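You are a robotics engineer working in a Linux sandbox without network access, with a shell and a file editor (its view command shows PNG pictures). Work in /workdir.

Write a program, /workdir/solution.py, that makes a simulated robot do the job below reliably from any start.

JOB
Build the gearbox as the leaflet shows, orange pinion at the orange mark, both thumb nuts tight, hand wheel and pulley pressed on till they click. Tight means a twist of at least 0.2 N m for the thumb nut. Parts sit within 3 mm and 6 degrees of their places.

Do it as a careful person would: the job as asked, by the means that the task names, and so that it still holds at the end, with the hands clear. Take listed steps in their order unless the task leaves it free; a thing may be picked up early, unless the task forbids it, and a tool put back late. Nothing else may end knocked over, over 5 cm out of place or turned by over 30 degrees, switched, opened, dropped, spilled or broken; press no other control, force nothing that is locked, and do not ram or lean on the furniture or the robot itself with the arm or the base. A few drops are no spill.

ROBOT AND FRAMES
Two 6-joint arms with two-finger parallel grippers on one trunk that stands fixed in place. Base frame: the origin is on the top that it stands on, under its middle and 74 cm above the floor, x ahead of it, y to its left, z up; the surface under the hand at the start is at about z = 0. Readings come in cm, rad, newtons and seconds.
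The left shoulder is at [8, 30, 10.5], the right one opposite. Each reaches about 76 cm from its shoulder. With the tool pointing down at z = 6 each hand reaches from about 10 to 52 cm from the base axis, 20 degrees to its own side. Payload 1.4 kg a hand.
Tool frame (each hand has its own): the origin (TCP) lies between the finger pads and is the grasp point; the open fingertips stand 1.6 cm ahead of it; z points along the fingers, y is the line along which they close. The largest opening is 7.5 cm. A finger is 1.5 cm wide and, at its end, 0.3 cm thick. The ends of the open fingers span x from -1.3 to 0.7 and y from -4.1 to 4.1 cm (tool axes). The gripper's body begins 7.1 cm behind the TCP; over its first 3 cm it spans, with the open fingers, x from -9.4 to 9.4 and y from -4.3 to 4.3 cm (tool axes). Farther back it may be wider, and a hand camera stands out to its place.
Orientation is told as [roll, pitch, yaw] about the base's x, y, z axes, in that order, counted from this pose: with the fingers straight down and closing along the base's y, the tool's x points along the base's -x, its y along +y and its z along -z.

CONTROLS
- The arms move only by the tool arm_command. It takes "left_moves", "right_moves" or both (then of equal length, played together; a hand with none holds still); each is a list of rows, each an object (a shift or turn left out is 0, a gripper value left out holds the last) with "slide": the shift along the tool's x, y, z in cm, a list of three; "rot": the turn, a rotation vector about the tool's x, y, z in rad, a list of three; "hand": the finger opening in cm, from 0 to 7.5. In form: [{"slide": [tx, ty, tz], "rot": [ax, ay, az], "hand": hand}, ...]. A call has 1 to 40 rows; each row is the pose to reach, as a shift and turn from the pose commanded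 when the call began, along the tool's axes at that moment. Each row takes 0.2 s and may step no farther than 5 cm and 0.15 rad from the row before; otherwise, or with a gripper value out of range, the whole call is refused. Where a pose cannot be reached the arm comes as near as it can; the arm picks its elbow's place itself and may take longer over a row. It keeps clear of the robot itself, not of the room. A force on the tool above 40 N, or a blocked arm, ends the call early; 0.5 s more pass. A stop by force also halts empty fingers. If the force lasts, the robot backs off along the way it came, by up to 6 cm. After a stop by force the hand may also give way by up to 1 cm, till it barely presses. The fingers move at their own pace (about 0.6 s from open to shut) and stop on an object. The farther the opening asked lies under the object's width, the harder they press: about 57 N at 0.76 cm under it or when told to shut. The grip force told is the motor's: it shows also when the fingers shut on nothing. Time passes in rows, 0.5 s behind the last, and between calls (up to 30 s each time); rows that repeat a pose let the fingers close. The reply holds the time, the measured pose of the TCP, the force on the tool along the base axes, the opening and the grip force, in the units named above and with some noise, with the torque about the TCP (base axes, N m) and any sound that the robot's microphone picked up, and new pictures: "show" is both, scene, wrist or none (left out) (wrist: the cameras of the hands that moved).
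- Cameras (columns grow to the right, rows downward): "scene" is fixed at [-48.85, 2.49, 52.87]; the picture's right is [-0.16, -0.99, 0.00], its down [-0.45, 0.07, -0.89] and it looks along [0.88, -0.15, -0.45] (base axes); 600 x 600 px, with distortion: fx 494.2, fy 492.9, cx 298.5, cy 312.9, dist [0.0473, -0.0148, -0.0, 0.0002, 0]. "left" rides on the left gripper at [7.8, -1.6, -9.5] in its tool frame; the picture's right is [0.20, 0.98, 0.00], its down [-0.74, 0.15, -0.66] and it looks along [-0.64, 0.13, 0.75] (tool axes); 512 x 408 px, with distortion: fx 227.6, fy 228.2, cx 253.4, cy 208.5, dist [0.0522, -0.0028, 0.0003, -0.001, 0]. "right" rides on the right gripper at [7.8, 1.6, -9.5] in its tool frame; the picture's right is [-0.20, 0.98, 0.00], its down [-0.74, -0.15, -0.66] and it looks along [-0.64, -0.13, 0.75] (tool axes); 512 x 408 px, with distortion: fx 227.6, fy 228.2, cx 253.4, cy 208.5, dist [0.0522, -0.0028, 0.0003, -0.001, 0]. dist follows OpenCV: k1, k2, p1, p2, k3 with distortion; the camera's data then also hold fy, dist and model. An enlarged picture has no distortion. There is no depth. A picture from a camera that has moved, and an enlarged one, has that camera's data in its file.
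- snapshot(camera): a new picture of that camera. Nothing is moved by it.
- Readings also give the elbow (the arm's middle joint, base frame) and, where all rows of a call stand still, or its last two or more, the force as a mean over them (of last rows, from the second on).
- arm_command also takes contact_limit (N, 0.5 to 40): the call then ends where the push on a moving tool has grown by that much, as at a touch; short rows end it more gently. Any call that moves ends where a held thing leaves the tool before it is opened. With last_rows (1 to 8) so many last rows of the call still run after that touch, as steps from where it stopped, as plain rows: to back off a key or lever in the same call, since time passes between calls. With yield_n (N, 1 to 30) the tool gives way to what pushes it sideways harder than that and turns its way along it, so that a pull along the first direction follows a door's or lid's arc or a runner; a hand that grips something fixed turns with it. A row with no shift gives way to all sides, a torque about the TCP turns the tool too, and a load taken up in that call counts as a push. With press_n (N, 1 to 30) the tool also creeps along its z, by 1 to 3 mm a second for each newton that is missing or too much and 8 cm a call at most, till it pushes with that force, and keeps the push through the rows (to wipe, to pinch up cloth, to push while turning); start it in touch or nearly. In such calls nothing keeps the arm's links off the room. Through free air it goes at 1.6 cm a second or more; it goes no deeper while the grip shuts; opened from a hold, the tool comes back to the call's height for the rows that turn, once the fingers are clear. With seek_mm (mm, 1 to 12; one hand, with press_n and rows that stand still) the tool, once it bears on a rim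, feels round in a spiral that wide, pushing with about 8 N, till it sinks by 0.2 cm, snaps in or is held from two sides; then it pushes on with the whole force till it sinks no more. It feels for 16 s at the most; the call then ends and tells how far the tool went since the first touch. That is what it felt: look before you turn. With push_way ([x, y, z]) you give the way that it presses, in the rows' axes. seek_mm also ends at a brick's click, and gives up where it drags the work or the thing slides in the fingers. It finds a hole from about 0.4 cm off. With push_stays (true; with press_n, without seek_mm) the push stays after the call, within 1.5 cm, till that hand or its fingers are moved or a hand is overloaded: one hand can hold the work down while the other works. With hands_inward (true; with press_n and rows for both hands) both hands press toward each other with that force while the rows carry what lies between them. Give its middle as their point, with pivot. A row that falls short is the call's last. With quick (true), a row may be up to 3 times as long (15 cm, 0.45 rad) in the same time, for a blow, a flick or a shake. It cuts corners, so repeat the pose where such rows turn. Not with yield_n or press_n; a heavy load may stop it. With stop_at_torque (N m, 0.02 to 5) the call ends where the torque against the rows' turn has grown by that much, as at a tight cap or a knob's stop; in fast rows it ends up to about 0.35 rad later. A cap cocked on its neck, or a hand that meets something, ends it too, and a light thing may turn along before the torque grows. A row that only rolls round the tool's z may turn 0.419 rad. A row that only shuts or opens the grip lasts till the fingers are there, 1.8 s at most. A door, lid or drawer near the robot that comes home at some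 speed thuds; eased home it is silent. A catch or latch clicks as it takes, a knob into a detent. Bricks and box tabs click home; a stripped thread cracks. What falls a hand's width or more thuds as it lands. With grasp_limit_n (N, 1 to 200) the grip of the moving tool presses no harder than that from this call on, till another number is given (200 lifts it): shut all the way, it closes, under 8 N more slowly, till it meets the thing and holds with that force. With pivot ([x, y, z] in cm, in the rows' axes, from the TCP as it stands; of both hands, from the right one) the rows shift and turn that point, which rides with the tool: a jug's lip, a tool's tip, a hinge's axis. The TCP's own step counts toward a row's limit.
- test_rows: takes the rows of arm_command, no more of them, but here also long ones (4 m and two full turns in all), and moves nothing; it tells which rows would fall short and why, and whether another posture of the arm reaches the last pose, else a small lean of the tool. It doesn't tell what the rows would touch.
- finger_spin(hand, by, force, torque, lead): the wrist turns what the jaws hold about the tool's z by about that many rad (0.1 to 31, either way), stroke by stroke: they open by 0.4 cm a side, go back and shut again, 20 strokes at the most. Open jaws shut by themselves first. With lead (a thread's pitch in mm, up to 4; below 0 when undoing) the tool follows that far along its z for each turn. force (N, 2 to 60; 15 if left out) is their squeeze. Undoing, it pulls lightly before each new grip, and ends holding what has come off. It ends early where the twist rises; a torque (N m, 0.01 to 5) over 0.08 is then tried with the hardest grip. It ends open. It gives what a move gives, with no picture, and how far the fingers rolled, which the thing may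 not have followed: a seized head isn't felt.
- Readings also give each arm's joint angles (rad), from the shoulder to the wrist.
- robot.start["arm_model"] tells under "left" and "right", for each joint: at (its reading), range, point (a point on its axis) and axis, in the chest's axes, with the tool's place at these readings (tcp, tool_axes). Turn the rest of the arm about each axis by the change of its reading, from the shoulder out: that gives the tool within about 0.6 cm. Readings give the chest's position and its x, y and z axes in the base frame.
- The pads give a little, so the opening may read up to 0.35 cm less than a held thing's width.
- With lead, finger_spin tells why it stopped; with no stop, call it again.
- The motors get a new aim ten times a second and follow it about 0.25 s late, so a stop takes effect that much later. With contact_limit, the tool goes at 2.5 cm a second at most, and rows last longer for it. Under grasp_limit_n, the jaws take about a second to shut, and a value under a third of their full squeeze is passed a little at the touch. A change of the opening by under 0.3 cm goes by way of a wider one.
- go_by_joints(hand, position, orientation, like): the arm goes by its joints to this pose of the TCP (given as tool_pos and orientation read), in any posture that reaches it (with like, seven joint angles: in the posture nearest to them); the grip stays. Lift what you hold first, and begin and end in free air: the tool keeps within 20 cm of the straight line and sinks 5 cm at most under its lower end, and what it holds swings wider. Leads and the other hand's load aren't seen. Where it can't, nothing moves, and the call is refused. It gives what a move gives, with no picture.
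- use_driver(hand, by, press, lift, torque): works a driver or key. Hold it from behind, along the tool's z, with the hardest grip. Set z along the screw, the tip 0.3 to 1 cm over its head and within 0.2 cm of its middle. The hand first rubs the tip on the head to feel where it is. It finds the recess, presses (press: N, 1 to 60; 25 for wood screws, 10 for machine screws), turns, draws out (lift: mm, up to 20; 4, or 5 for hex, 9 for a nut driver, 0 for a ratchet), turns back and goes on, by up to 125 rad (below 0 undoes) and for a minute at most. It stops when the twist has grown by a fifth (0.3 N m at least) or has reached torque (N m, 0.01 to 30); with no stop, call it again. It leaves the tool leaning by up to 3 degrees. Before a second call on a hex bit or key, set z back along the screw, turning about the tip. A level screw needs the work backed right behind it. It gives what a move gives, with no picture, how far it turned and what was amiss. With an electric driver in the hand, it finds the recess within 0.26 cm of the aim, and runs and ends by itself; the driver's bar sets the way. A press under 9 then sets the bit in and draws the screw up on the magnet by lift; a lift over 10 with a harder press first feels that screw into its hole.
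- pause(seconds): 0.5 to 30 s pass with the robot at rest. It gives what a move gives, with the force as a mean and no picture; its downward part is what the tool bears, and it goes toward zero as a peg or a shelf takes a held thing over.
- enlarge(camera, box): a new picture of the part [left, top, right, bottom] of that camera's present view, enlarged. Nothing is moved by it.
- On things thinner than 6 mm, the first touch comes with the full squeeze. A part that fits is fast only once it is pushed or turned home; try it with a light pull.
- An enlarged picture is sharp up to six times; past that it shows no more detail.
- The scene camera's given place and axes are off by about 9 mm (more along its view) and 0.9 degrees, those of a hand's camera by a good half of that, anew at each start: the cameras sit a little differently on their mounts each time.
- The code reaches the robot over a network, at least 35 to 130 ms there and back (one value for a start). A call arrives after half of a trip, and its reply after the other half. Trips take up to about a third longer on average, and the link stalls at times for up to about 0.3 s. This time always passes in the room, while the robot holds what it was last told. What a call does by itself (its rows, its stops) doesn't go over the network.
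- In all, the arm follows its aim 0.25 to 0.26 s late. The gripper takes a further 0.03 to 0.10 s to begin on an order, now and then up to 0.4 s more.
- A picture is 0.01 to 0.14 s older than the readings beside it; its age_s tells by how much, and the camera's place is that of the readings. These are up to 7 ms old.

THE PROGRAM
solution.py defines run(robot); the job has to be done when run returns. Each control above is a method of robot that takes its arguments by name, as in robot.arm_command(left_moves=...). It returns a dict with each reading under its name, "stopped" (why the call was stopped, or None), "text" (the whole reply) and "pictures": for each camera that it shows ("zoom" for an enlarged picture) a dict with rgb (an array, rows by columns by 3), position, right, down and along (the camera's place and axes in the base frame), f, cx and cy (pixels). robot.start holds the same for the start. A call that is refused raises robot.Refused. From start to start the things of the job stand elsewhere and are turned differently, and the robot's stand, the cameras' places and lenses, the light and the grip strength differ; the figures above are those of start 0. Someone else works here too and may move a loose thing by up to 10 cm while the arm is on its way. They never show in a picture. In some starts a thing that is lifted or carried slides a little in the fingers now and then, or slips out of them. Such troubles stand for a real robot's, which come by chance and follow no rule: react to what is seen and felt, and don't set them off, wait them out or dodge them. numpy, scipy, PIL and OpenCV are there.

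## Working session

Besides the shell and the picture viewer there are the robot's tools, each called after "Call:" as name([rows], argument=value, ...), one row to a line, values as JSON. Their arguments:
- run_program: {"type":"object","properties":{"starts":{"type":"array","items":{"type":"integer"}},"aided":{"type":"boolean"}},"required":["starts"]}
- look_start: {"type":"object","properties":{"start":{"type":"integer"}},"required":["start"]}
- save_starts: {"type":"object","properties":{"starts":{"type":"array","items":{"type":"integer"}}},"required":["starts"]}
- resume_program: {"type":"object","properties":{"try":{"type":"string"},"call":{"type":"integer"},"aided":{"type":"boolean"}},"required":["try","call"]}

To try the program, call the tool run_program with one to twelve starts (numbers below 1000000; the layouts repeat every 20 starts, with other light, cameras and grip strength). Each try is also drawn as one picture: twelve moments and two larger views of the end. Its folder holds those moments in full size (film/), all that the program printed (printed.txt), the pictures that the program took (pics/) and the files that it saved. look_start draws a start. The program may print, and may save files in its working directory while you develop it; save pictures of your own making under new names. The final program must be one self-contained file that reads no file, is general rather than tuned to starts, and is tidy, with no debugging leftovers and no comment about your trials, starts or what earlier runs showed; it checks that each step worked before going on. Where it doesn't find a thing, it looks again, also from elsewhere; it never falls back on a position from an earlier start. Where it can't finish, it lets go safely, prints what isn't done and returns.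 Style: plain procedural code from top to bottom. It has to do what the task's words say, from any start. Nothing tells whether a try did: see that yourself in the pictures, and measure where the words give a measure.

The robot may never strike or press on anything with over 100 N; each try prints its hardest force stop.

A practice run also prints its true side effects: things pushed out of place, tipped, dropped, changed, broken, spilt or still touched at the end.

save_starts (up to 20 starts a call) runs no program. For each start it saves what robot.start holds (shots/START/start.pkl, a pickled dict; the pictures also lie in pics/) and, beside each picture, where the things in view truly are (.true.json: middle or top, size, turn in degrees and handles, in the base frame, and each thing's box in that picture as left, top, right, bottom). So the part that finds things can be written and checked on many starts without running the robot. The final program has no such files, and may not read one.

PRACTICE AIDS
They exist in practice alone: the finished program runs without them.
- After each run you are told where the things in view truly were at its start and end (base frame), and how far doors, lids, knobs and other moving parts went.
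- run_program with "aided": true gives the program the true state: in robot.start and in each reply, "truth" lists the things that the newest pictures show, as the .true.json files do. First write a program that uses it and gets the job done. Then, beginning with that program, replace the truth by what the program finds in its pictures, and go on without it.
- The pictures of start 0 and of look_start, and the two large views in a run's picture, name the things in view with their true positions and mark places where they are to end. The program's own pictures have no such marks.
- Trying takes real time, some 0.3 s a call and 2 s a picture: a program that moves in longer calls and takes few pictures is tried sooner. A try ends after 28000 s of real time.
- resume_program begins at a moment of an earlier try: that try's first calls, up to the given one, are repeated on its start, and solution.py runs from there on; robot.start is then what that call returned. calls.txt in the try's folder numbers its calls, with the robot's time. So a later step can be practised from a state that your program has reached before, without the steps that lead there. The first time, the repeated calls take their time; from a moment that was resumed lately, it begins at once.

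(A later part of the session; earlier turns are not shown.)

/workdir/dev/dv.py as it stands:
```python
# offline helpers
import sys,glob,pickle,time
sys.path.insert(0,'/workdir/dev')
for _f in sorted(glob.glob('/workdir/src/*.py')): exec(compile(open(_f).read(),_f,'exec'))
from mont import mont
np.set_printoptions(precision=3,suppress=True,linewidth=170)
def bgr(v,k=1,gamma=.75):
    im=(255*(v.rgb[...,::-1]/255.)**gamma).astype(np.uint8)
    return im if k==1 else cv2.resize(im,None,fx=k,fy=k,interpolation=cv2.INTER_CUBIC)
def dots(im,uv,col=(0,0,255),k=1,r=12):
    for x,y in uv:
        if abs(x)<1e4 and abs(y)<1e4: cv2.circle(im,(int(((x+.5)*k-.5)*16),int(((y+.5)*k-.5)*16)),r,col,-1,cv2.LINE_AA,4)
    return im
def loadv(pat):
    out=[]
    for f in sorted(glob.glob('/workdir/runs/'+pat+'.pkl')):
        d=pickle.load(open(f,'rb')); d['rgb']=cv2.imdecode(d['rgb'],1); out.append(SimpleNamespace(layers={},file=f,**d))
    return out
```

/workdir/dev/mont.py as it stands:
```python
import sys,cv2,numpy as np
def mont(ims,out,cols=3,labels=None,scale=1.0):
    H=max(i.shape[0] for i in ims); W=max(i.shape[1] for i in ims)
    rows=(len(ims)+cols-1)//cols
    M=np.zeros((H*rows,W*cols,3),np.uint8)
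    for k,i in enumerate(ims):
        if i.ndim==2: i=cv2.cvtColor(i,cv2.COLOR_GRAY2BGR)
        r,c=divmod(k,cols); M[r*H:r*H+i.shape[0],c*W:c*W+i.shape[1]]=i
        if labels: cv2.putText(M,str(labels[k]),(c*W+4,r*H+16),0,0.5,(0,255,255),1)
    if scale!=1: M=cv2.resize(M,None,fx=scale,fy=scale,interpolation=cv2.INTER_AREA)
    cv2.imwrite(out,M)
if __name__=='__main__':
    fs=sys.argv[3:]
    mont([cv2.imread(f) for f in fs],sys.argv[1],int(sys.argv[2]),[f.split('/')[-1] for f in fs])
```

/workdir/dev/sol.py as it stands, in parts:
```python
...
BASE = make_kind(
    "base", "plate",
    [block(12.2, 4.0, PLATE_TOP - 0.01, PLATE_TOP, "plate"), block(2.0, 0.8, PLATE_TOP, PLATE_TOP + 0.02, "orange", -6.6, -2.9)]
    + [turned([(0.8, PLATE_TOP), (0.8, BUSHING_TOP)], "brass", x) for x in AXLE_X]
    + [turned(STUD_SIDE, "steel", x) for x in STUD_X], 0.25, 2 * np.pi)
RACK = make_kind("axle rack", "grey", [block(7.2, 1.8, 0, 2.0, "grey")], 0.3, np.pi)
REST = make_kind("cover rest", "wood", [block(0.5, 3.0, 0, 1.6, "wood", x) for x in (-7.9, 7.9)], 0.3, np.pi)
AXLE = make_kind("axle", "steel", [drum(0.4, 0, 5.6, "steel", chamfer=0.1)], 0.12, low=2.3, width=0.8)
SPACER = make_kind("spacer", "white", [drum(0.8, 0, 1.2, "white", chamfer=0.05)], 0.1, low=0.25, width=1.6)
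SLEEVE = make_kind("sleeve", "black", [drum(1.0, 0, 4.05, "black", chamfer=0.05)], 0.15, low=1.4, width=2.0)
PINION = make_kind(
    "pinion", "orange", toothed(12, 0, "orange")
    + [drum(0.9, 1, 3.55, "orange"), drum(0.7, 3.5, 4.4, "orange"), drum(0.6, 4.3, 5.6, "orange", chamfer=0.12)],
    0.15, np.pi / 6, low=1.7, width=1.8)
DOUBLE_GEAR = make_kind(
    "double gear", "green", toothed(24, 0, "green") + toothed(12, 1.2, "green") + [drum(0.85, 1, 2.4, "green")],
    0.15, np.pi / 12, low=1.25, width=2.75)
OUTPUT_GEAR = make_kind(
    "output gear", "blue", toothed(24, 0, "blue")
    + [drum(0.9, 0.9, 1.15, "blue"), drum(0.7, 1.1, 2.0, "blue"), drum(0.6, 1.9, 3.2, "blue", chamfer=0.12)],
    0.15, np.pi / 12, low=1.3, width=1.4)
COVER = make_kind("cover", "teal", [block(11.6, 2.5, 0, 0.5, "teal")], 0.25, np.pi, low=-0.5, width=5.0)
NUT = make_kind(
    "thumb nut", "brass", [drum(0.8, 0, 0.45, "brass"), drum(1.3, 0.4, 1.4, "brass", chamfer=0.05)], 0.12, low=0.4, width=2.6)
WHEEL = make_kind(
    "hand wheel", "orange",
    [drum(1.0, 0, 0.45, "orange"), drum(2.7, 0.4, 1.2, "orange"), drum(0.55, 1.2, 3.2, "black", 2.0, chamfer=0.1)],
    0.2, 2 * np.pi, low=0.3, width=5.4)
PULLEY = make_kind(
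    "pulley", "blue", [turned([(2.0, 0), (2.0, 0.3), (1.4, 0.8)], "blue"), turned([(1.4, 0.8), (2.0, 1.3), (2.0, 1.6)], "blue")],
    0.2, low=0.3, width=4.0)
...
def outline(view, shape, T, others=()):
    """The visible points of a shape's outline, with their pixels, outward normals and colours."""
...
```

Call:
run_program(starts=[12,9,8], aided=true)

```text
start 12: the program ran to its end; ended at 257 s after 157 calls; force stops 0; side effects: none; picture: runs/011_start12/film.png
truly, at the start (base frame, cm): gearbox base middle [27.6, -24.4, 3.7], turned 44.0 degrees; steel axle middle [17.8, 12.6, 3.2], turned -52.0 degrees; steel axle middle [20.0, 9.8, 3.2], turned -52.0 degrees; steel axle middle [22.3, 7.0, 3.2], turned -52.0 degrees; steel axle middle [24.5, 4.2, 3.2], turned -52.0 degrees; short spacer middle [14.0, 17.4, 0.6], turned -7.0 degrees; short spacer middle [3.3, -12.3, 0.6], turned -44.0 degrees; short spacer middle [9.0, 10.9, 0.6], turned -138.0 degrees; short spacer middle [21.2, -16.3, 0.6], turned 111.0 degrees; pillar sleeve middle [15.3, -19.6, 2.0], turned 118.0 degrees; pillar sleeve middle [20.1, -6.6, 2.0], turned 81.0 degrees; input pinion middle [35.2, -34.8, 2.8], turned 82.0 degrees; double gear middle [38.5, -27.7, 1.2], turned 134.0 degrees; double gear middle [44.0, -36.8, 1.2], turned -137.0 degrees; output gear middle [39.1, -49.0, 1.6], turned -107.0 degrees; acrylic cover middle [38.1, -8.0, 1.9], turned -45.0 degrees
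truly, at the end (base frame, cm): gearbox base middle [27.6, -24.4, 3.7], turned 44.0 degrees; steel axle middle [23.6, -28.2, 3.2], turned -124.0 degrees; steel axle middle [26.2, -25.7, 3.2], turned -136.0 degrees; steel axle middle [28.9, -23.2, 3.2], turned -145.0 degrees; steel axle middle [31.5, -20.7, 3.2], turned -102.0 degrees; short spacer middle [14.0, 17.4, 0.6], turned -7.0 degrees; short spacer middle [3.3, -12.3, 0.6], turned -44.0 degrees; short spacer middle [9.0, 10.9, 0.6], turned -138.0 degrees; short spacer middle [28.9, -23.2, 2.4], turned 114.0 degrees; pillar sleeve middle [15.3, -19.6, 2.0], turned 118.0 degrees; pillar sleeve middle [20.1, -6.6, 2.0], turned 81.0 degrees; input pinion middle [35.2, -34.8, 2.8], turned 82.0 degrees; double gear middle [38.5, -27.7, 1.2], turned 134.0 degrees; double gear middle [44.0, -36.8, 1.2], turned -137.0 degrees; output gear middle [39.1, -49.0, 1.6], turned -107.0 degrees; acrylic cover middle [38.1, -8.0, 1.9], turned -45.0 degrees
[38 60s] ['axle', 'axle', 'axle', 'axle', 'axle rack', 'base', 'cover', 'cover rest', 'double gear', 'double gear', 'output gear', 'pinion', 'sleeve', 'sleeve', 'spacer', 'spacer', 'spacer', 'spacer', 'thumb nut']
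[69 113s] axle 1 -0.19
[90 148s] axle 2 -0.16
[110 182s] axle 3 -0.16
[133 217s] axle 4 -0.06
[156 253s] spacer on axle 3 0.07
[157 257s] lower spacer on axle 4 there is no clear way
[157 257s] cpu 20.742394381

start 9: the program ran to its end; ended at 83 s after 45 calls; force stops 0; side effects: none; picture: runs/011_start9/film.png
truly, at the start (base frame, cm): gearbox base middle [30.6, 8.4, 3.7], turned -92.0 degrees; steel axle middle [43.8, 42.8, 3.2], turned -105.0 degrees; steel axle middle [42.9, 39.3, 3.2], turned -105.0 degrees; steel axle middle [42.0, 35.8, 3.2], turned -105.0 degrees; steel axle middle [41.1, 32.3, 3.2], turned -105.0 degrees; short spacer middle [38.5, 9.7, 0.6], turned -52.0 degrees; short spacer middle [21.8, 17.6, 0.6], turned -149.0 degrees; short spacer middle [48.9, 45.2, 0.6], turned -102.0 degrees; pillar sleeve middle [29.3, 30.7, 2.0], turned -111.0 degrees; pillar sleeve middle [15.2, 18.8, 2.0], turned -39.0 degrees; input pinion middle [18.3, -9.2, 2.8], turned 122.0 degrees; double gear middle [41.8, -16.2, 1.2], turned 87.0 degrees; acrylic cover middle [44.0, 7.0, 1.9], turned -90.0 degrees; thumb nut middle [43.6, -8.4, 0.7], turned 44.0 degrees; thumb nut middle [50.9, -15.0, 0.7], turned -81.0 degrees; hand wheel middle [43.2, -27.1, 1.6], turned -156.0 degrees
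truly, at the end (base frame, cm): gearbox base middle [30.6, 8.4, 3.7], turned -92.0 degrees; steel axle middle [43.8, 42.8, 3.2], turned -105.0 degrees; steel axle middle [42.9, 39.3, 3.2], turned -105.0 degrees; steel axle middle [42.0, 35.8, 3.2], turned -105.0 degrees; steel axle middle [41.1, 32.3, 3.2], turned -105.0 degrees; short spacer middle [38.5, 9.7, 0.6], turned -52.0 degrees; short spacer middle [21.8, 17.6, 0.6], turned -149.0 degrees; short spacer middle [48.9, 45.2, 0.6], turned -102.0 degrees; pillar sleeve middle [29.3, 30.7, 2.0], turned -111.0 degrees; pillar sleeve middle [15.2, 18.8, 2.0], turned -39.0 degrees; input pinion middle [18.3, -9.2, 2.8], turned 122.0 degrees; double gear middle [28.5, -10.5, 1.2], turned 9.0 degrees; double gear middle [41.8, -16.2, 1.2], turned 87.0 degrees; output gear middle [29.6, -18.6, 1.6], turned -67.0 degrees; acrylic cover middle [44.0, 7.0, 1.9], turned -90.0 degrees; thumb nut middle [43.6, -8.4, 0.7], turned 44.0 degrees
[35 65s] ['axle', 'axle', 'axle', 'axle', 'axle rack', 'base', 'cover', 'cover rest', 'double gear', 'double gear', 'hand wheel', 'output gear', 'pinion', 'sleeve', 'sleeve', 'spacer', 'spacer', 'spacer', 'thumb nut', 'thumb nut']
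[45 83s] axle 1 the axle is not where it was
[45 83s] cpu 10.069402398

start 8: the program ran to its end; ended at 609 s after 375 calls; force stops 0; side effects: none; picture: runs/011_start8/film.png
truly, at the start (base frame, cm): gearbox base middle [26.0, 7.7, 3.7], turned 100.0 degrees; steel axle middle [46.4, 30.3, 3.2], turned -104.0 degrees; steel axle middle [45.6, 26.8, 3.2], turned -104.0 degrees; steel axle middle [44.7, 23.3, 3.2], turned -104.0 degrees; steel axle middle [43.9, 19.8, 3.2], turned -104.0 degrees; short spacer middle [14.7, -2.9, 0.6], turned 117.0 degrees; short spacer middle [35.3, 1.1, 0.6], turned 124.0 degrees; short spacer middle [47.1, 12.6, 0.6], turned -58.0 degrees; short spacer middle [35.8, 5.6, 0.6], turned -23.0 degrees; pillar sleeve middle [31.0, 27.9, 2.0], turned -34.0 degrees; pillar sleeve middle [44.6, 36.4, 2.0], turned 39.0 degrees; input pinion middle [20.5, -21.1, 2.8], turned -116.0 degrees; double gear middle [34.3, -21.8, 1.2], turned -84.0 degrees; double gear middle [46.5, -33.4, 1.2], turned -67.0 degrees; output gear middle [27.2, -17.7, 1.6], turned -93.0 degrees; acrylic cover middle [47.2, -2.2, 1.9], turned -89.0 degrees
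truly, at the end (base frame, cm): gearbox base middle [26.0, 7.7, 3.7], turned 100.0 degrees; steel axle middle [27.0, 2.3, 3.2], turned -136.0 degrees; steel axle middle [26.4, 5.9, 3.2], turned 150.0 degrees; steel axle middle [25.1, 13.0, 3.2], turned -91.0 degrees; steel axle middle [25.7, 9.5, 3.2], turned -62.0 degrees; short spacer middle [26.4, 5.8, 4.8], turned -21.0 degrees; pillar sleeve middle [24.2, 17.7, 3.4], turned 51.0 degrees; pillar sleeve middle [27.8, -2.4, 3.4], turned -28.0 degrees; input pinion middle [27.0, 2.2, 4.6], turned -52.0 degrees; double gear middle [25.8, 9.5, 4.2], turned -31.0 degrees; double gear middle [26.3, 5.8, 3.0], turned 27.0 degrees; output gear middle [25.1, 13.0, 5.8], turned -58.0 degrees; acrylic cover middle [26.0, 7.6, 5.7], turned -80.0 degrees; thumb nut middle [37.6, -7.7, 0.7], turned -89.0 degrees; thumb nut middle [46.2, -25.8, 0.7], turned -94.0 degrees; hand wheel middle [36.4, -41.6, 1.6], turned -47.0 degrees
[38 64s] ['axle', 'axle', 'axle', 'axle', 'axle rack', 'base', 'cover', 'cover rest', 'double gear', 'double gear', 'output gear', 'pinion', 'sleeve', 'sleeve', 'spacer', 'spacer', 'spacer', 'spacer', 'thumb nut', 'thumb nut']
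[66 114s] axle 1 0.18
[86 146s] axle 2 -0.03
[106 176s] axle 3 -0.03
[127 206s] axle 4 -0.03
[149 241s] spacer on axle 3 0.14
[171 275s] lower spacer on axle 4 0.16
[193 308s] upper spacer on axle 4 -0.04
[217 347s] pinion -0.12
[240 387s] double gear on axle 2 0.25
[261 421s] double gear on axle 3 0.07
[285 461s] spacer on axle 2 -0.04
[307 496s] output gear -0.05
[330 537s] sleeve 1 0.07
[350 570s] sleeve 2 -0.03
[375 609s] cover 0.76
[375 609s] cpu 29.212389577
```

```bash
cd /workdir; cut -c1-150 runs/011_start8/dlog.txt | sed 's/  */ /g' | awk 'NR<36 || NR>95' | head -190
```

```text
[16 25s] left 8 7 [ 0. -0.4 -0.98 -0.9 -0.32 2.56 0. 0.09 0.17 0.09 0.14 -0. -0.18 -0.13 0. -0. -0.1 -0.15 0.24 0.1 -0.12] [ 0.
[34 59s] right 8 8 [ 0.76 0.15 -1.09 -1.59 1.62 2.17 0. 0.04 0.14 0.24 0.01 0. -0.16 -0.13 -0.07 -0. -0.1 -0.07 0.45 -0.22 0.03] [ 0
[42 74s] == axle 1
[42 74s] plan left cost 0.77 cpu 1.6
[44 78s] stand axle found 0.59/83 moved mm [ 1.96 4.43 -0.81] z 0.32
[47 81s] stand axle found 0.64/85 moved mm [ 2.02 0.7 -0.51] z 0.27
[49 85s] at grip, off mm [-0.96 0.1 -0.32] F [-2.7, 0.4, 1.0]
[50 86s] shut: gap 0.68 grip N 53.8 off mm [-0.87 -0.2 -0.44]
[51 88s] lifted: gap 0.68 F [-0.6, -0.6, -2.7] None
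[54 96s] held axle found 0.51/47 moved mm [-3.19 0.83 -0.02] tilt [ 0.84 -0.03]
[54 96s] base found 0.81/226 moved mm [ 0.04 0.76 -1.08]
[57 100s] held axle found 0.86/43 moved mm [ 2.22 -0.24 -0.2 ] tilt [-0.31 -0.34]
[57 100s] base found 0.72/184 moved mm [-0.94 -1.16 0.97]
[57 100s] hover miss mm [2.69 1.28 3.63]
[58 102s] hover miss mm [-0.65 0.22 4.47]
[59 103s] hover miss mm [-0.61 1.26 2.09]
[61 108s] entered mm [-1.18 0.65 -9.86] F [-1.5, -0.6, 1.5] None None
[62 109s] home mm [-0.82 0.61 1.84] F [1.8, -4.2, 7.2] None None
[66 114s] == axle 2
[66 114s] plan left cost 0.84 cpu 1.2
[68 119s] stand axle found 0.47/85 moved mm [ 1.31 1.5 -0.55] z 0.35
[71 122s] stand axle found 0.41/83 moved mm [ 1.13 2.24 -1.59] z 0.19
[73 126s] at grip, off mm [0.85 0.03 0.24] F [1.2, -0.2, 2.4]
[74 127s] shut: gap 0.68 grip N 53.5 off mm [ 0.44 -0.07 -0.46]
[75 128s] lifted: gap 0.68 F [-0.6, -0.8, -3.7] None
[77 134s] held axle found 0.90/41 moved mm [ 0.9 -2.92 -0.66] tilt [-0.58 0.72]
[77 134s] base found 0.93/180 moved mm [-0.19 -0.4 -0.3 ]
[80 138s] held axle found 0.74/43 moved mm [0.07 0.12 0.03] tilt [-0.63 0.18]
[80 138s] base found 0.92/142 moved mm [ 0.29 -0.33 -0.3 ]
[80 138s] hover miss mm [-0.43 0.25 5.98]
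[81 140s] entered mm [ 0.09 -0.21 -7.68] F [-1.6, -1.0, 2.4] None None
[82 142s] home mm [-0. -0.17 -0.31] F [1.6, -0.6, 5.7] None None
[86 146s] == axle 3
[86 146s] plan left cost 0.83 cpu 0.8
[88 150s] stand axle found 0.39/83 moved mm [ 2.79 5.04 -1.1 ] z 0.29
[166 267s] entered mm [-0.03 0.04 -7.21] F [-0.9, -0.2, 1.1] None None
[167 270s] home mm [-1.31 0.75 1.62] F [0.6, -1.5, 8.4] None None
[171 275s] == upper spacer on axle 4
[171 275s] plan left cost 1.32 cpu 1.2
[173 280s] stand spacer found 0.81/86 moved mm [7.89 0.83 1.13] z 0.11
[176 282s] stand spacer found 0.21/86 moved mm [-1.83 -0.39 -0.03] z 0.11
[178 285s] at grip, off mm [0.42 0.05 0.3 ] F [-0.6, -0.6, 3.2]
[179 287s] shut: gap 1.44 grip N 54.1 off mm [0.33 0.14 0.2 ]
[180 288s] lifted: gap 1.44 F [-0.1, 0.2, -3.0] None
[182 292s] held spacer found 0.19/37 moved mm [ 0.05 0.23 -0.03] tilt [-0.39 0.24]
[182 292s] base found 0.88/185 moved mm [-0.03 0.11 -0.67]
[182 292s] axle found 0.86/66 tip off mm [-0.06 0.13 -0.01]
[185 295s] held spacer found 0.29/38 moved mm [0.04 0.26 0.01] tilt [-0.07 0.39]
[185 295s] base found 0.86/126 moved mm [ 0.48 -0.67 0.49]
[185 295s] axle found 0.80/41 tip off mm [-0.11 -0.27 -0. ]
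[185 295s] hover miss mm [-0.73 1.06 4.69]
[186 297s] hover miss mm [0.81 0. 3.94]
[187 299s] hover miss mm [-0.49 0.15 4.54]
[188 301s] entered mm [-0.38 0.27 -6.94] F [-1.4, -0.9, 2.4] None None
[189 304s] home mm [-0.63 0.79 -0.39] F [0.4, 0.2, 6.5] None None
[193 308s] == pinion
[193 308s] plan right cost 0.29 cpu 0.2
[195 311s] stand pinion found 0.79/163 moved mm [ 9.82 2.28 -0.58] z -0.06
[198 314s] stand pinion found 0.60/159 moved mm [-0.23 0.25 0.57] z -0.00
[200 317s] at grip, off mm [0.15 0.34 0.38] F [1.4, -0.4, 2.6]
[201 318s] shut: gap 1.70 grip N 54.2 off mm [0.64 0.65 0.1 ]
[202 320s] lifted: gap 1.70 F [0.6, -1.1, -3.0] None
[205 328s] held pinion found 0.72/108 moved mm [-0. -0.13 0.09] tilt [-0.57 -0.49]
[205 328s] base found 0.88/271 moved mm [-0.73 0.22 0.01]
[205 328s] axle found 0.90/88 tip off mm [ 0.08 -0.63 -0.06]
[208 332s] held pinion found 0.66/104 moved mm [-0.01 0.14 -0.01] tilt [ 0.51 -0.6 ]
[208 332s] base found 0.90/241 moved mm [0.29 1.02 0.74]
[208 332s] axle found 0.96/47 tip off mm [-0. -0.12 -0. ]
[208 332s] hover miss mm [-0.83 -0.91 1.77]
[209 334s] hover miss mm [-0.16 -0.74 7.08]
[210 336s] hover miss mm [ 0.73 -0.41 4.93]
[212 340s] entered mm [ 0.34 -0.3 -8.38] F [3.1, 5.7, 2.7] None None
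[213 343s] home mm [ 0.23 1.03 -1.24] F [-1.6, 0.5, 5.3] None None
[217 347s] == double gear on axle 2
[217 347s] plan right cost 0.15 cpu 0.3
[219 353s] stand double gear found 0.63/230 moved mm [ 8.76 2.18 -2.59] z -0.26
[222 356s] stand double gear found 0.43/216 moved mm [ 0.29 -1.53 0.19] z -0.24
[224 359s] at grip, off mm [-0.31 -0.11 -0.65] F [1.6, -0.6, 3.6]
[225 361s] shut: gap 2.69 grip N 53.7 off mm [-0.11 0.42 -0.32]
[226 363s] lifted: gap 2.69 F [-0.1, -1.3, -3.2] None
[228 368s] held double gear found 0.62/192 moved mm [-0.3 -0.32 -0.59] tilt [-0.55 0.46]
[228 368s] base found 0.89/153 moved mm [ 1.21 -0.86 0.48]
[228 368s] axle found 0.94/53 tip off mm [ 0.24 -0.04 -0. ]
[231 372s] held double gear found 0.51/189 moved mm [-0.03 -0.18 0.18] tilt [0.52 0.24]
[231 372s] base found 0.89/146 moved mm [-1.59 1.77 -0.93]
[231 372s] axle found 1.00/13 tip off mm [ 0.46 -0.2 -0.01]
[231 372s] hover miss mm [ 0.52 -0.79 2.98]
[232 374s] hover miss mm [ 0.24 -0.57 3.99]
[233 376s] hover miss mm [-0.75 -0.48 5.65]
[235 380s] entered mm [ 0.31 0.53 -6.56] F [4.2, 6.4, 1.9] None None
[236 383s] home mm [0.11 1.43 2.48] F [-0.2, 0.1, 2.0] None None
[240 387s] == double gear on axle 3
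[240 387s] plan right cost 0.37 cpu 0.1
[242 392s] stand double gear found 0.60/224 moved mm [ 9.25 1.52 -0.93] z -0.09
[245 395s] stand double gear found 0.52/204 moved mm [-0.53 -0.07 0.11] z -0.08
[247 398s] at grip, off mm [ 0.41 1.32 -0.05] F [0.5, -1.0, 3.0]
[248 400s] shut: gap 2.62 grip N 53.9 off mm [ 0.7 1.25 -0.12]
[249 401s] lifted: gap 2.62 F [1.7, -0.5, -3.8] None
[251 405s] held double gear found 0.63/172 moved mm [-0.16 0.29 0.02] tilt [0.49 0.73]
[251 405s] base found 0.78/191 moved mm [ 0.71 -0.74 -0.09]
[251 405s] axle found 0.81/48 tip off mm [ 0.27 0.27 -0. ]
[254 409s] held double gear found 0.57/170 moved mm [-0.04 -0.03 0.02] tilt [ 0.44 -0.2 ]
[254 409s] base found 0.76/161 moved mm [-1.2 1.31 -0.05]
[254 409s] axle found 1.00/12 tip off mm [-0.14 -0. 0. ]
[254 409s] hover miss mm [ 0.65 -0.71 4.38]
[255 411s] hover miss mm [0.57 0.09 7.3 ]
[256 414s] entered mm [ 0. -0.16 -8.32] F [4.4, 7.3, 1.0] None None
[257 416s] home mm [-0.18 0.2 0.68] F [2.7, 5.5, 7.1] None None
[261 421s] == spacer on axle 2
[261 421s] plan left cost 1.80 cpu 0.8
[264 431s] stand spacer found 0.74/86 moved mm [ 4.98 5.72 -2.21] z -0.22
[267 434s] stand spacer found 0.50/86 moved mm [-0.25 -0.42 -1.06] z -0.33
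[269 437s] at grip, off mm [-1.12 0.78 -1.34] F [-0.3, -0.4, 1.0]
[270 438s] shut: gap 1.45 grip N 53.7 off mm [-0.23 0.29 -1.53]
[271 440s] lifted: gap 1.45 F [-0.2, -1.4, -2.1] None
[273 443s] held spacer found 0.40/35 moved mm [ 0.04 0.18 -0.17] tilt [-0.49 0.36]
[273 443s] base found 0.77/177 moved mm [-0.17 0.83 -0.37]
[273 443s] axle found 0.87/47 tip off mm [-0.76 0.31 -0.1 ]
[276 447s] held spacer found 0.34/35 moved mm [-0.04 -0.04 -0.04] tilt [0.26 0.09]
[276 447s] base found 0.75/122 moved mm [-0.08 -0.95 0.12]
[276 447s] axle found 0.85/27 tip off mm [-0.26 -0.09 0. ]
[276 447s] hover miss mm [0.08 1.37 5.12]
[277 449s] hover miss mm [-0.97 -0.06 2.57]
[278 451s] hover miss mm [-0.38 1.33 4.28]
[280 455s] entered mm [ 0.43 -0.75 -6.46] F [-0.3, -1.0, 2.4] None None
[281 457s] home mm [ 0.22 -0.67 -0.38] F [-1.2, -0.2, 5.9] None None
[285 461s] == output gear
[285 461s] plan right cost 1.17 cpu 0.2
[287 464s] stand output gear found 0.65/225 moved mm [ 8.74 2.8 -0.44] z -0.04
[290 467s] stand output gear found 0.56/181 moved mm [-0.39 0.44 0.56] z 0.01
[292 470s] at grip, off mm [1. 0.46 1. ] F [-0.3, 0.2, 2.1]
[293 471s] shut: gap 1.26 grip N 54.0 off mm [1.1 0.67 0.91]
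[294 473s] lifted: gap 1.26 F [0.3, -0.6, -3.0] None
[297 482s] held output gear found 0.79/177 moved mm [-0.09 0.31 0.31] tilt [-2.47 -5.33]
[297 482s] base found 0.78/134 moved mm [ 1.03 -0.65 0.01]
[297 482s] axle found 0.97/29 tip off mm [ 0.28 -0.13 -0. ]
[300 486s] held output gear found 0.73/177 moved mm [-0.14 -0.17 0.3 ] tilt [ 0.08 -0.09]
[300 486s] base found 0.69/113 moved mm [-1.65 0.39 -0.4 ]
[300 486s] axle found 0.00/0 tip off mm [0. 0. 0.]
[300 486s] hover miss mm [ 0.43 -0.58 1.92]
[301 488s] hover miss mm [ 0.17 -0.4 7.05]
[302 490s] entered mm [ 0.13 0.28 -16.64] F [5.5, 11.3, 3.7] None None
[303 492s] home mm [ 0.32 0.63 -0.48] F [6.4, 9.8, 5.2] None None
[307 496s] == sleeve 1
[307 496s] plan left cost 0.09 cpu 0.1
[309 499s] stand sleeve found 0.51/84 moved mm [ 2.8 5.03 -2.12] z -0.21
[312 502s] stand sleeve found 0.57/86 moved mm [-0.4 -0.24 -0.39] z -0.25
[314 506s] at grip, off mm [ 0.81 -0.65 1.67] F [0.8, -0.5, 0.8]
[315 507s] shut: gap 1.84 grip N 53.8 off mm [ 1.5 -0.44 1.46]
[316 508s] lifted: gap 1.84 F [0.2, -0.4, -3.6] None
[319 518s] held sleeve found 1.00/38 moved mm [ 0.29 -0.07 -0.09] tilt [0.48 0.02]
[319 518s] base found 0.82/160 moved mm [ 0.22 0.63 -0.86]
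[322 522s] held sleeve found 0.95/38 moved mm [ 0.07 -0.09 -0.22] tilt [-0.06 -0.9 ]
[322 522s] base found 0.81/139 moved mm [-0.46 -0.29 -0.29]
[322 522s] hover miss mm [3.5 1.15 3.81]
[323 524s] hover miss mm [-0.01 0.75 4.14]
[324 526s] hover miss mm [-0.2 0.43 6.13]
[325 528s] entered mm [ 0.27 -0.28 -7.71] F [4.0, -6.5, 1.4] None None
[326 533s] home mm [ 0.37 -0.54 0.71] F [1.1, 0.4, 4.7] None None
[330 537s] == sleeve 2
[330 537s] plan left cost 0.67 cpu 0.3
[332 542s] stand sleeve found 0.63/84 moved mm [ 3.82 3.56 -0.39] z -0.04
[335 545s] stand sleeve found 0.79/86 moved mm [ 0.03 -0.16 -0.51] z -0.09
[337 548s] at grip, off mm [-0.53 0.14 -0.94] F [1.3, -1.2, 2.0]
[338 549s] shut: gap 1.86 grip N 54.2 off mm [-0.52 0.15 -1.15]
[339 551s] lifted: gap 1.86 F [0.5, -1.6, -4.1] None
[341 555s] held sleeve found 1.00/31 moved mm [-0.21 0.21 -0.07] tilt [-0.06 0.26]
[341 555s] base found 0.75/138 moved mm [-0.89 -0.54 0.06]
[344 559s] held sleeve found 1.00/31 moved mm [ 0. 0.1 -0.18] tilt [0.92 0.7 ]
[344 559s] base found 0.69/114 moved mm [ 1.09 -0.25 0.6 ]
[344 559s] hover miss mm [-0.35 0.4 4.29]
[345 561s] entered mm [ 0.32 -0.64 -8.14] F [0.6, 1.3, 1.8] None None
[346 566s] home mm [ 0.1 0.22 -0.28] F [0.6, 1.9, 7.7] None None
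[350 570s] == cover
[350 570s] plan right cost 0.99 cpu 0.1
[352 575s] stand cover found 1.00/172 moved mm [ 6.13 3.78 -2.8 ] z 1.32
[355 578s] stand cover found 0.97/154 moved mm [0.07 0.01 0.26] z 1.35
[357 580s] at grip, off mm [-0.33 -0.41 -3.92] F [8.2, 4.4, 1.1]
[358 582s] shut: gap 4.91 grip N 54.1 off mm [ 0.26 -0.21 -4.08]
[359 584s] lifted: gap 4.91 F [-7.9, -5.0, -3.9] None
[362 592s] held cover found 1.00/98 moved mm [-0.15 -0.03 -0.65] tilt [0.05 0.43]
[362 592s] base found 0.98/66 moved mm [ 1.2 0.22 -0. ]
[365 595s] held cover found 0.90/98 moved mm [ 0.13 0.03 -0.23] tilt [-0.05 -0.27]
[365 595s] base found 1.00/65 moved mm [-1.22 -0.22 0.01]
[365 595s] hover miss mm [ 0.26 -0.44 5.4 ]
[366 598s] entered mm [ 0.92 1.65 -3.5 ] F [0.4, 0.0, 1.0] None None
[367 598s] held cover found 0.91/98 moved mm [ 0.07 0.01 -0.12] tilt [-0.24 -0.38]
[367 598s] base found 1.00/62 moved mm [ 0.01 0. -0. ]
[369 600s] held cover found 0.93/98 moved mm [-0.08 -0.01 0.03] tilt [-0.06 -0.12]
[369 600s] base found 1.00/65 moved mm [-0.03 -0.01 0. ]
```

View /workdir/runs/011_start8/film.png

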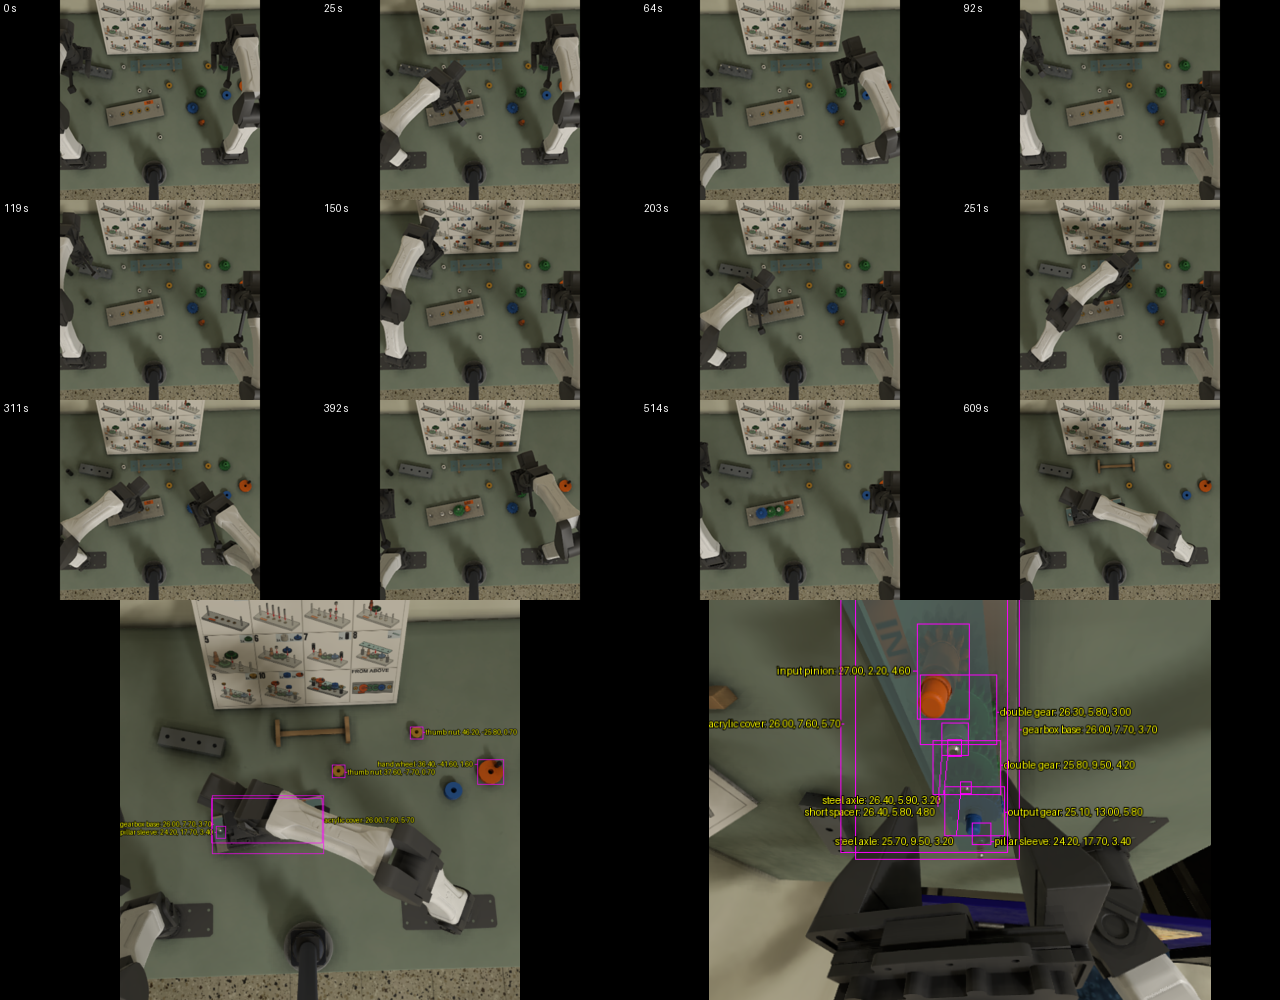

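```bash
cd /workdir; tail -12 runs/011_start8/dlog.txt | cut -c1-150| sed 's/  */ /g'; tail -5 runs/011_start9/dlog.txt; cat >> dev/dv.py <<'E'
ALLK={k.name:k for k in (BASE,RACK,REST,AXLE,SPACER,SLEEVE,PINION,DOUBLE_GEAR,OUTPUT_GEAR,COVER,NUT,WHEEL,PULLEY)}
def keep(*a,**k): pass
def dlog(*a): pass
say=dlog
E
cat > dev/t8.py <<'E'
exec(open('/workdir/dev/dv.py').read())
V=loadv('011_start9/v/*stand_axle*')+loadv('011_start8/v/*stand_axle*')[:4]+loadv('011_start12/v/*stand_axle*')[:2]+loadv('011_start8/v/*stand_spacer*')[3:8]
ims=[]
for v in V:
    k=ALLK[v.kind]; im=bgr(v); dots(im,outline(v,k.shape,v.guess).pixels,(255,0,0),r=10); dots(im,outline(v,k.shape,v.pose).pixels,r=10); ims.append(im)
mont(ims,'/workdir/pics/a.png',4,scale=.8)
E
python3 dev/t8.py
```

```text
[362 592s] base found 0.98/66 moved mm [ 1.2 0.22 -0. ]
[365 595s] held cover found 0.90/98 moved mm [ 0.13 0.03 -0.23] tilt [-0.05 -0.27]
[365 595s] base found 1.00/65 moved mm [-1.22 -0.22 0.01]
[365 595s] hover miss mm [ 0.26 -0.44 5.4 ]
[366 598s] entered mm [ 0.92 1.65 -3.5 ] F [0.4, 0.0, 1.0] None None
[367 598s] held cover found 0.91/98 moved mm [ 0.07 0.01 -0.12] tilt [-0.24 -0.38]
[367 598s] base found 1.00/62 moved mm [ 0.01 0. -0. ]
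[369 600s] held cover found 0.93/98 moved mm [-0.08 -0.01 0.03] tilt [-0.06 -0.12]
[369 600s] base found 1.00/65 moved mm [-0.03 -0.01 0. ]
[369 600s] hover miss mm [-0.15 -0.16 6.39]
[370 603s] entered mm [ 0.55 2.09 -4.66] F [0.5, 0.1, 1.7] None None
[371 605s] home mm [1. 1.89 7.58] F [1.8, 4.9, 9.3] None None
[16 26s] left 8 8 [ 0.   -0.1  -0.56 -0.44 -0.64  3.29  0.    0.06  0.07  0.37  0.19 -0.   -0.18 -0.14 -0.07  0.01 -0.06 -0.06 -0.21  0.06 -0.25] [-0.05 -0.17  0.33]
[31 57s] right 7 7 [-1.07  0.36 -0.4   2.46  0.98  1.2   0.    0.03  0.13  0.12 -0.02  0.   -0.21 -0.16 -0.06  0.01 -0.2  -0.13 -0.26 -0.35  0.03] [ 0.01 -0.03 -0.1 ]
[43 78s] == axle 1
[43 78s] plan left cost 0.70 cpu 1.5
[45 83s]   stand axle found 0.28/87 moved mm [-1.44 -8.1   0.26] z 0.43
```

View /workdir/pics/a.png

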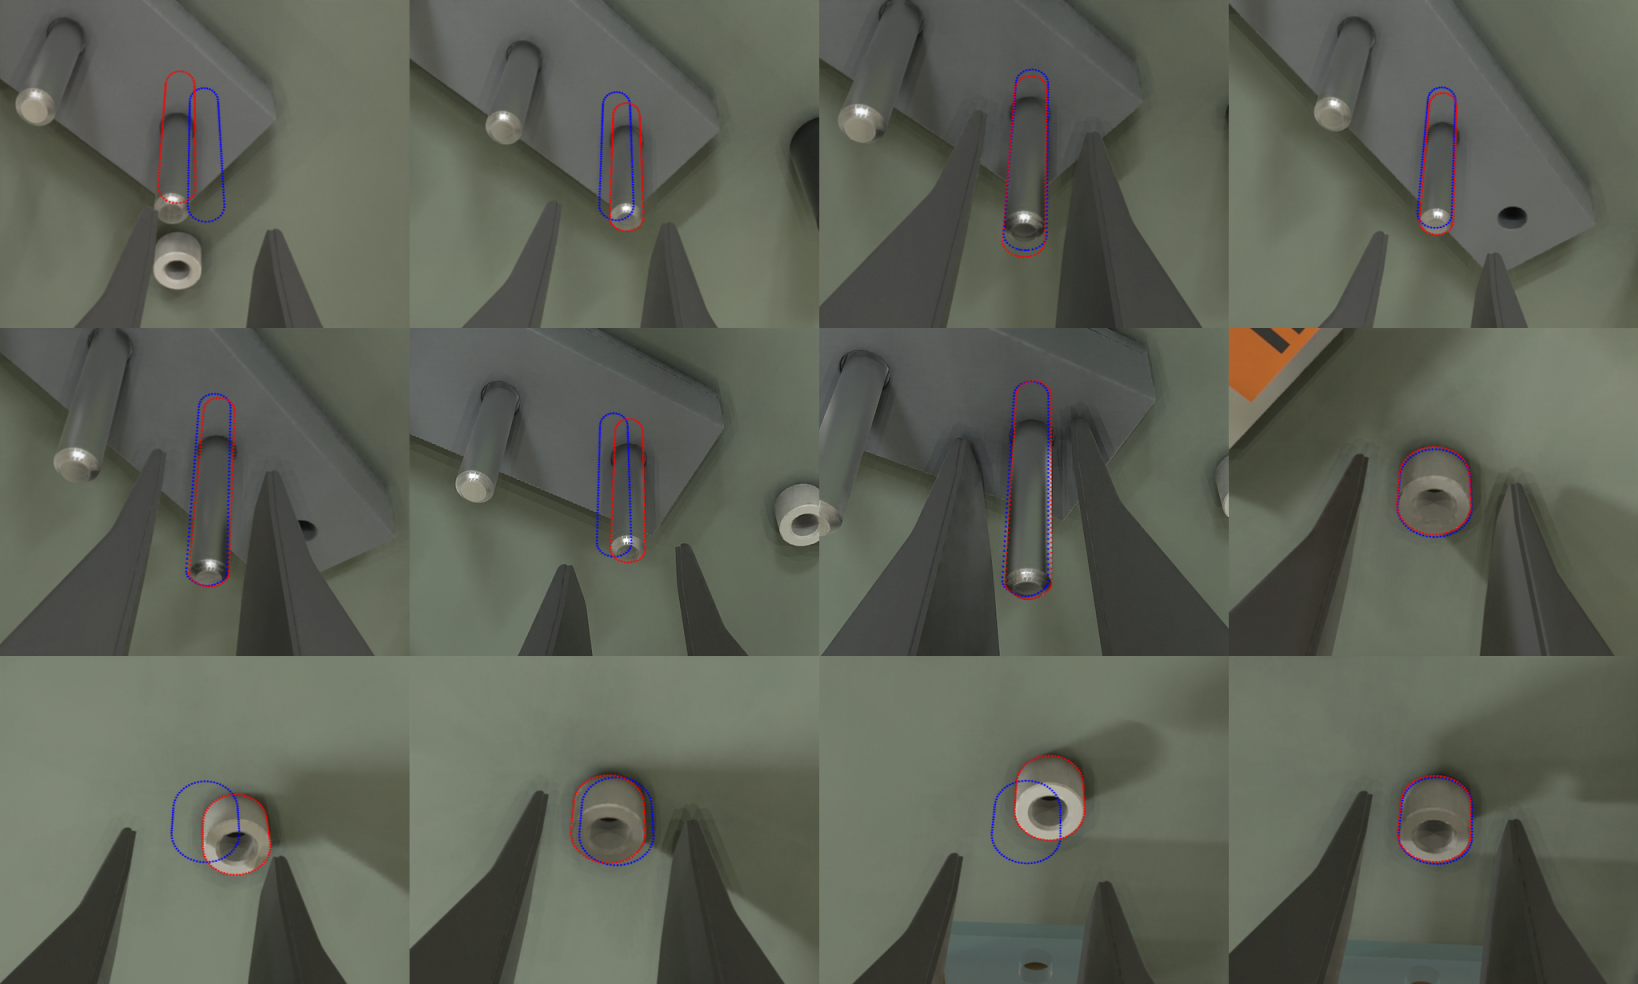

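```bash
cd /workdir; cat > dev/t8.py <<'E'
exec(open('/workdir/dev/dv.py').read())
V=loadv('011_start8/v/*seat*'); V=[V[i] for i in (0,1,9,11,13,15,17,19,21,22,23,25,28,29)]+loadv('011_start8/v/*after_cover*')+loadv('011_start8/v/*after_outp*')
mont([bgr(v) for v in V],'/workdir/pics/a.png',4,scale=.8)
V=loadv('011_start9/v/*wheel*')+loadv('011_start9/v/*thumb*')
mont([bgr(v) for v in V],'/workdir/pics/b.png',4,scale=.8)
E
python3 dev/t8.py
```

```text
(no output)
```

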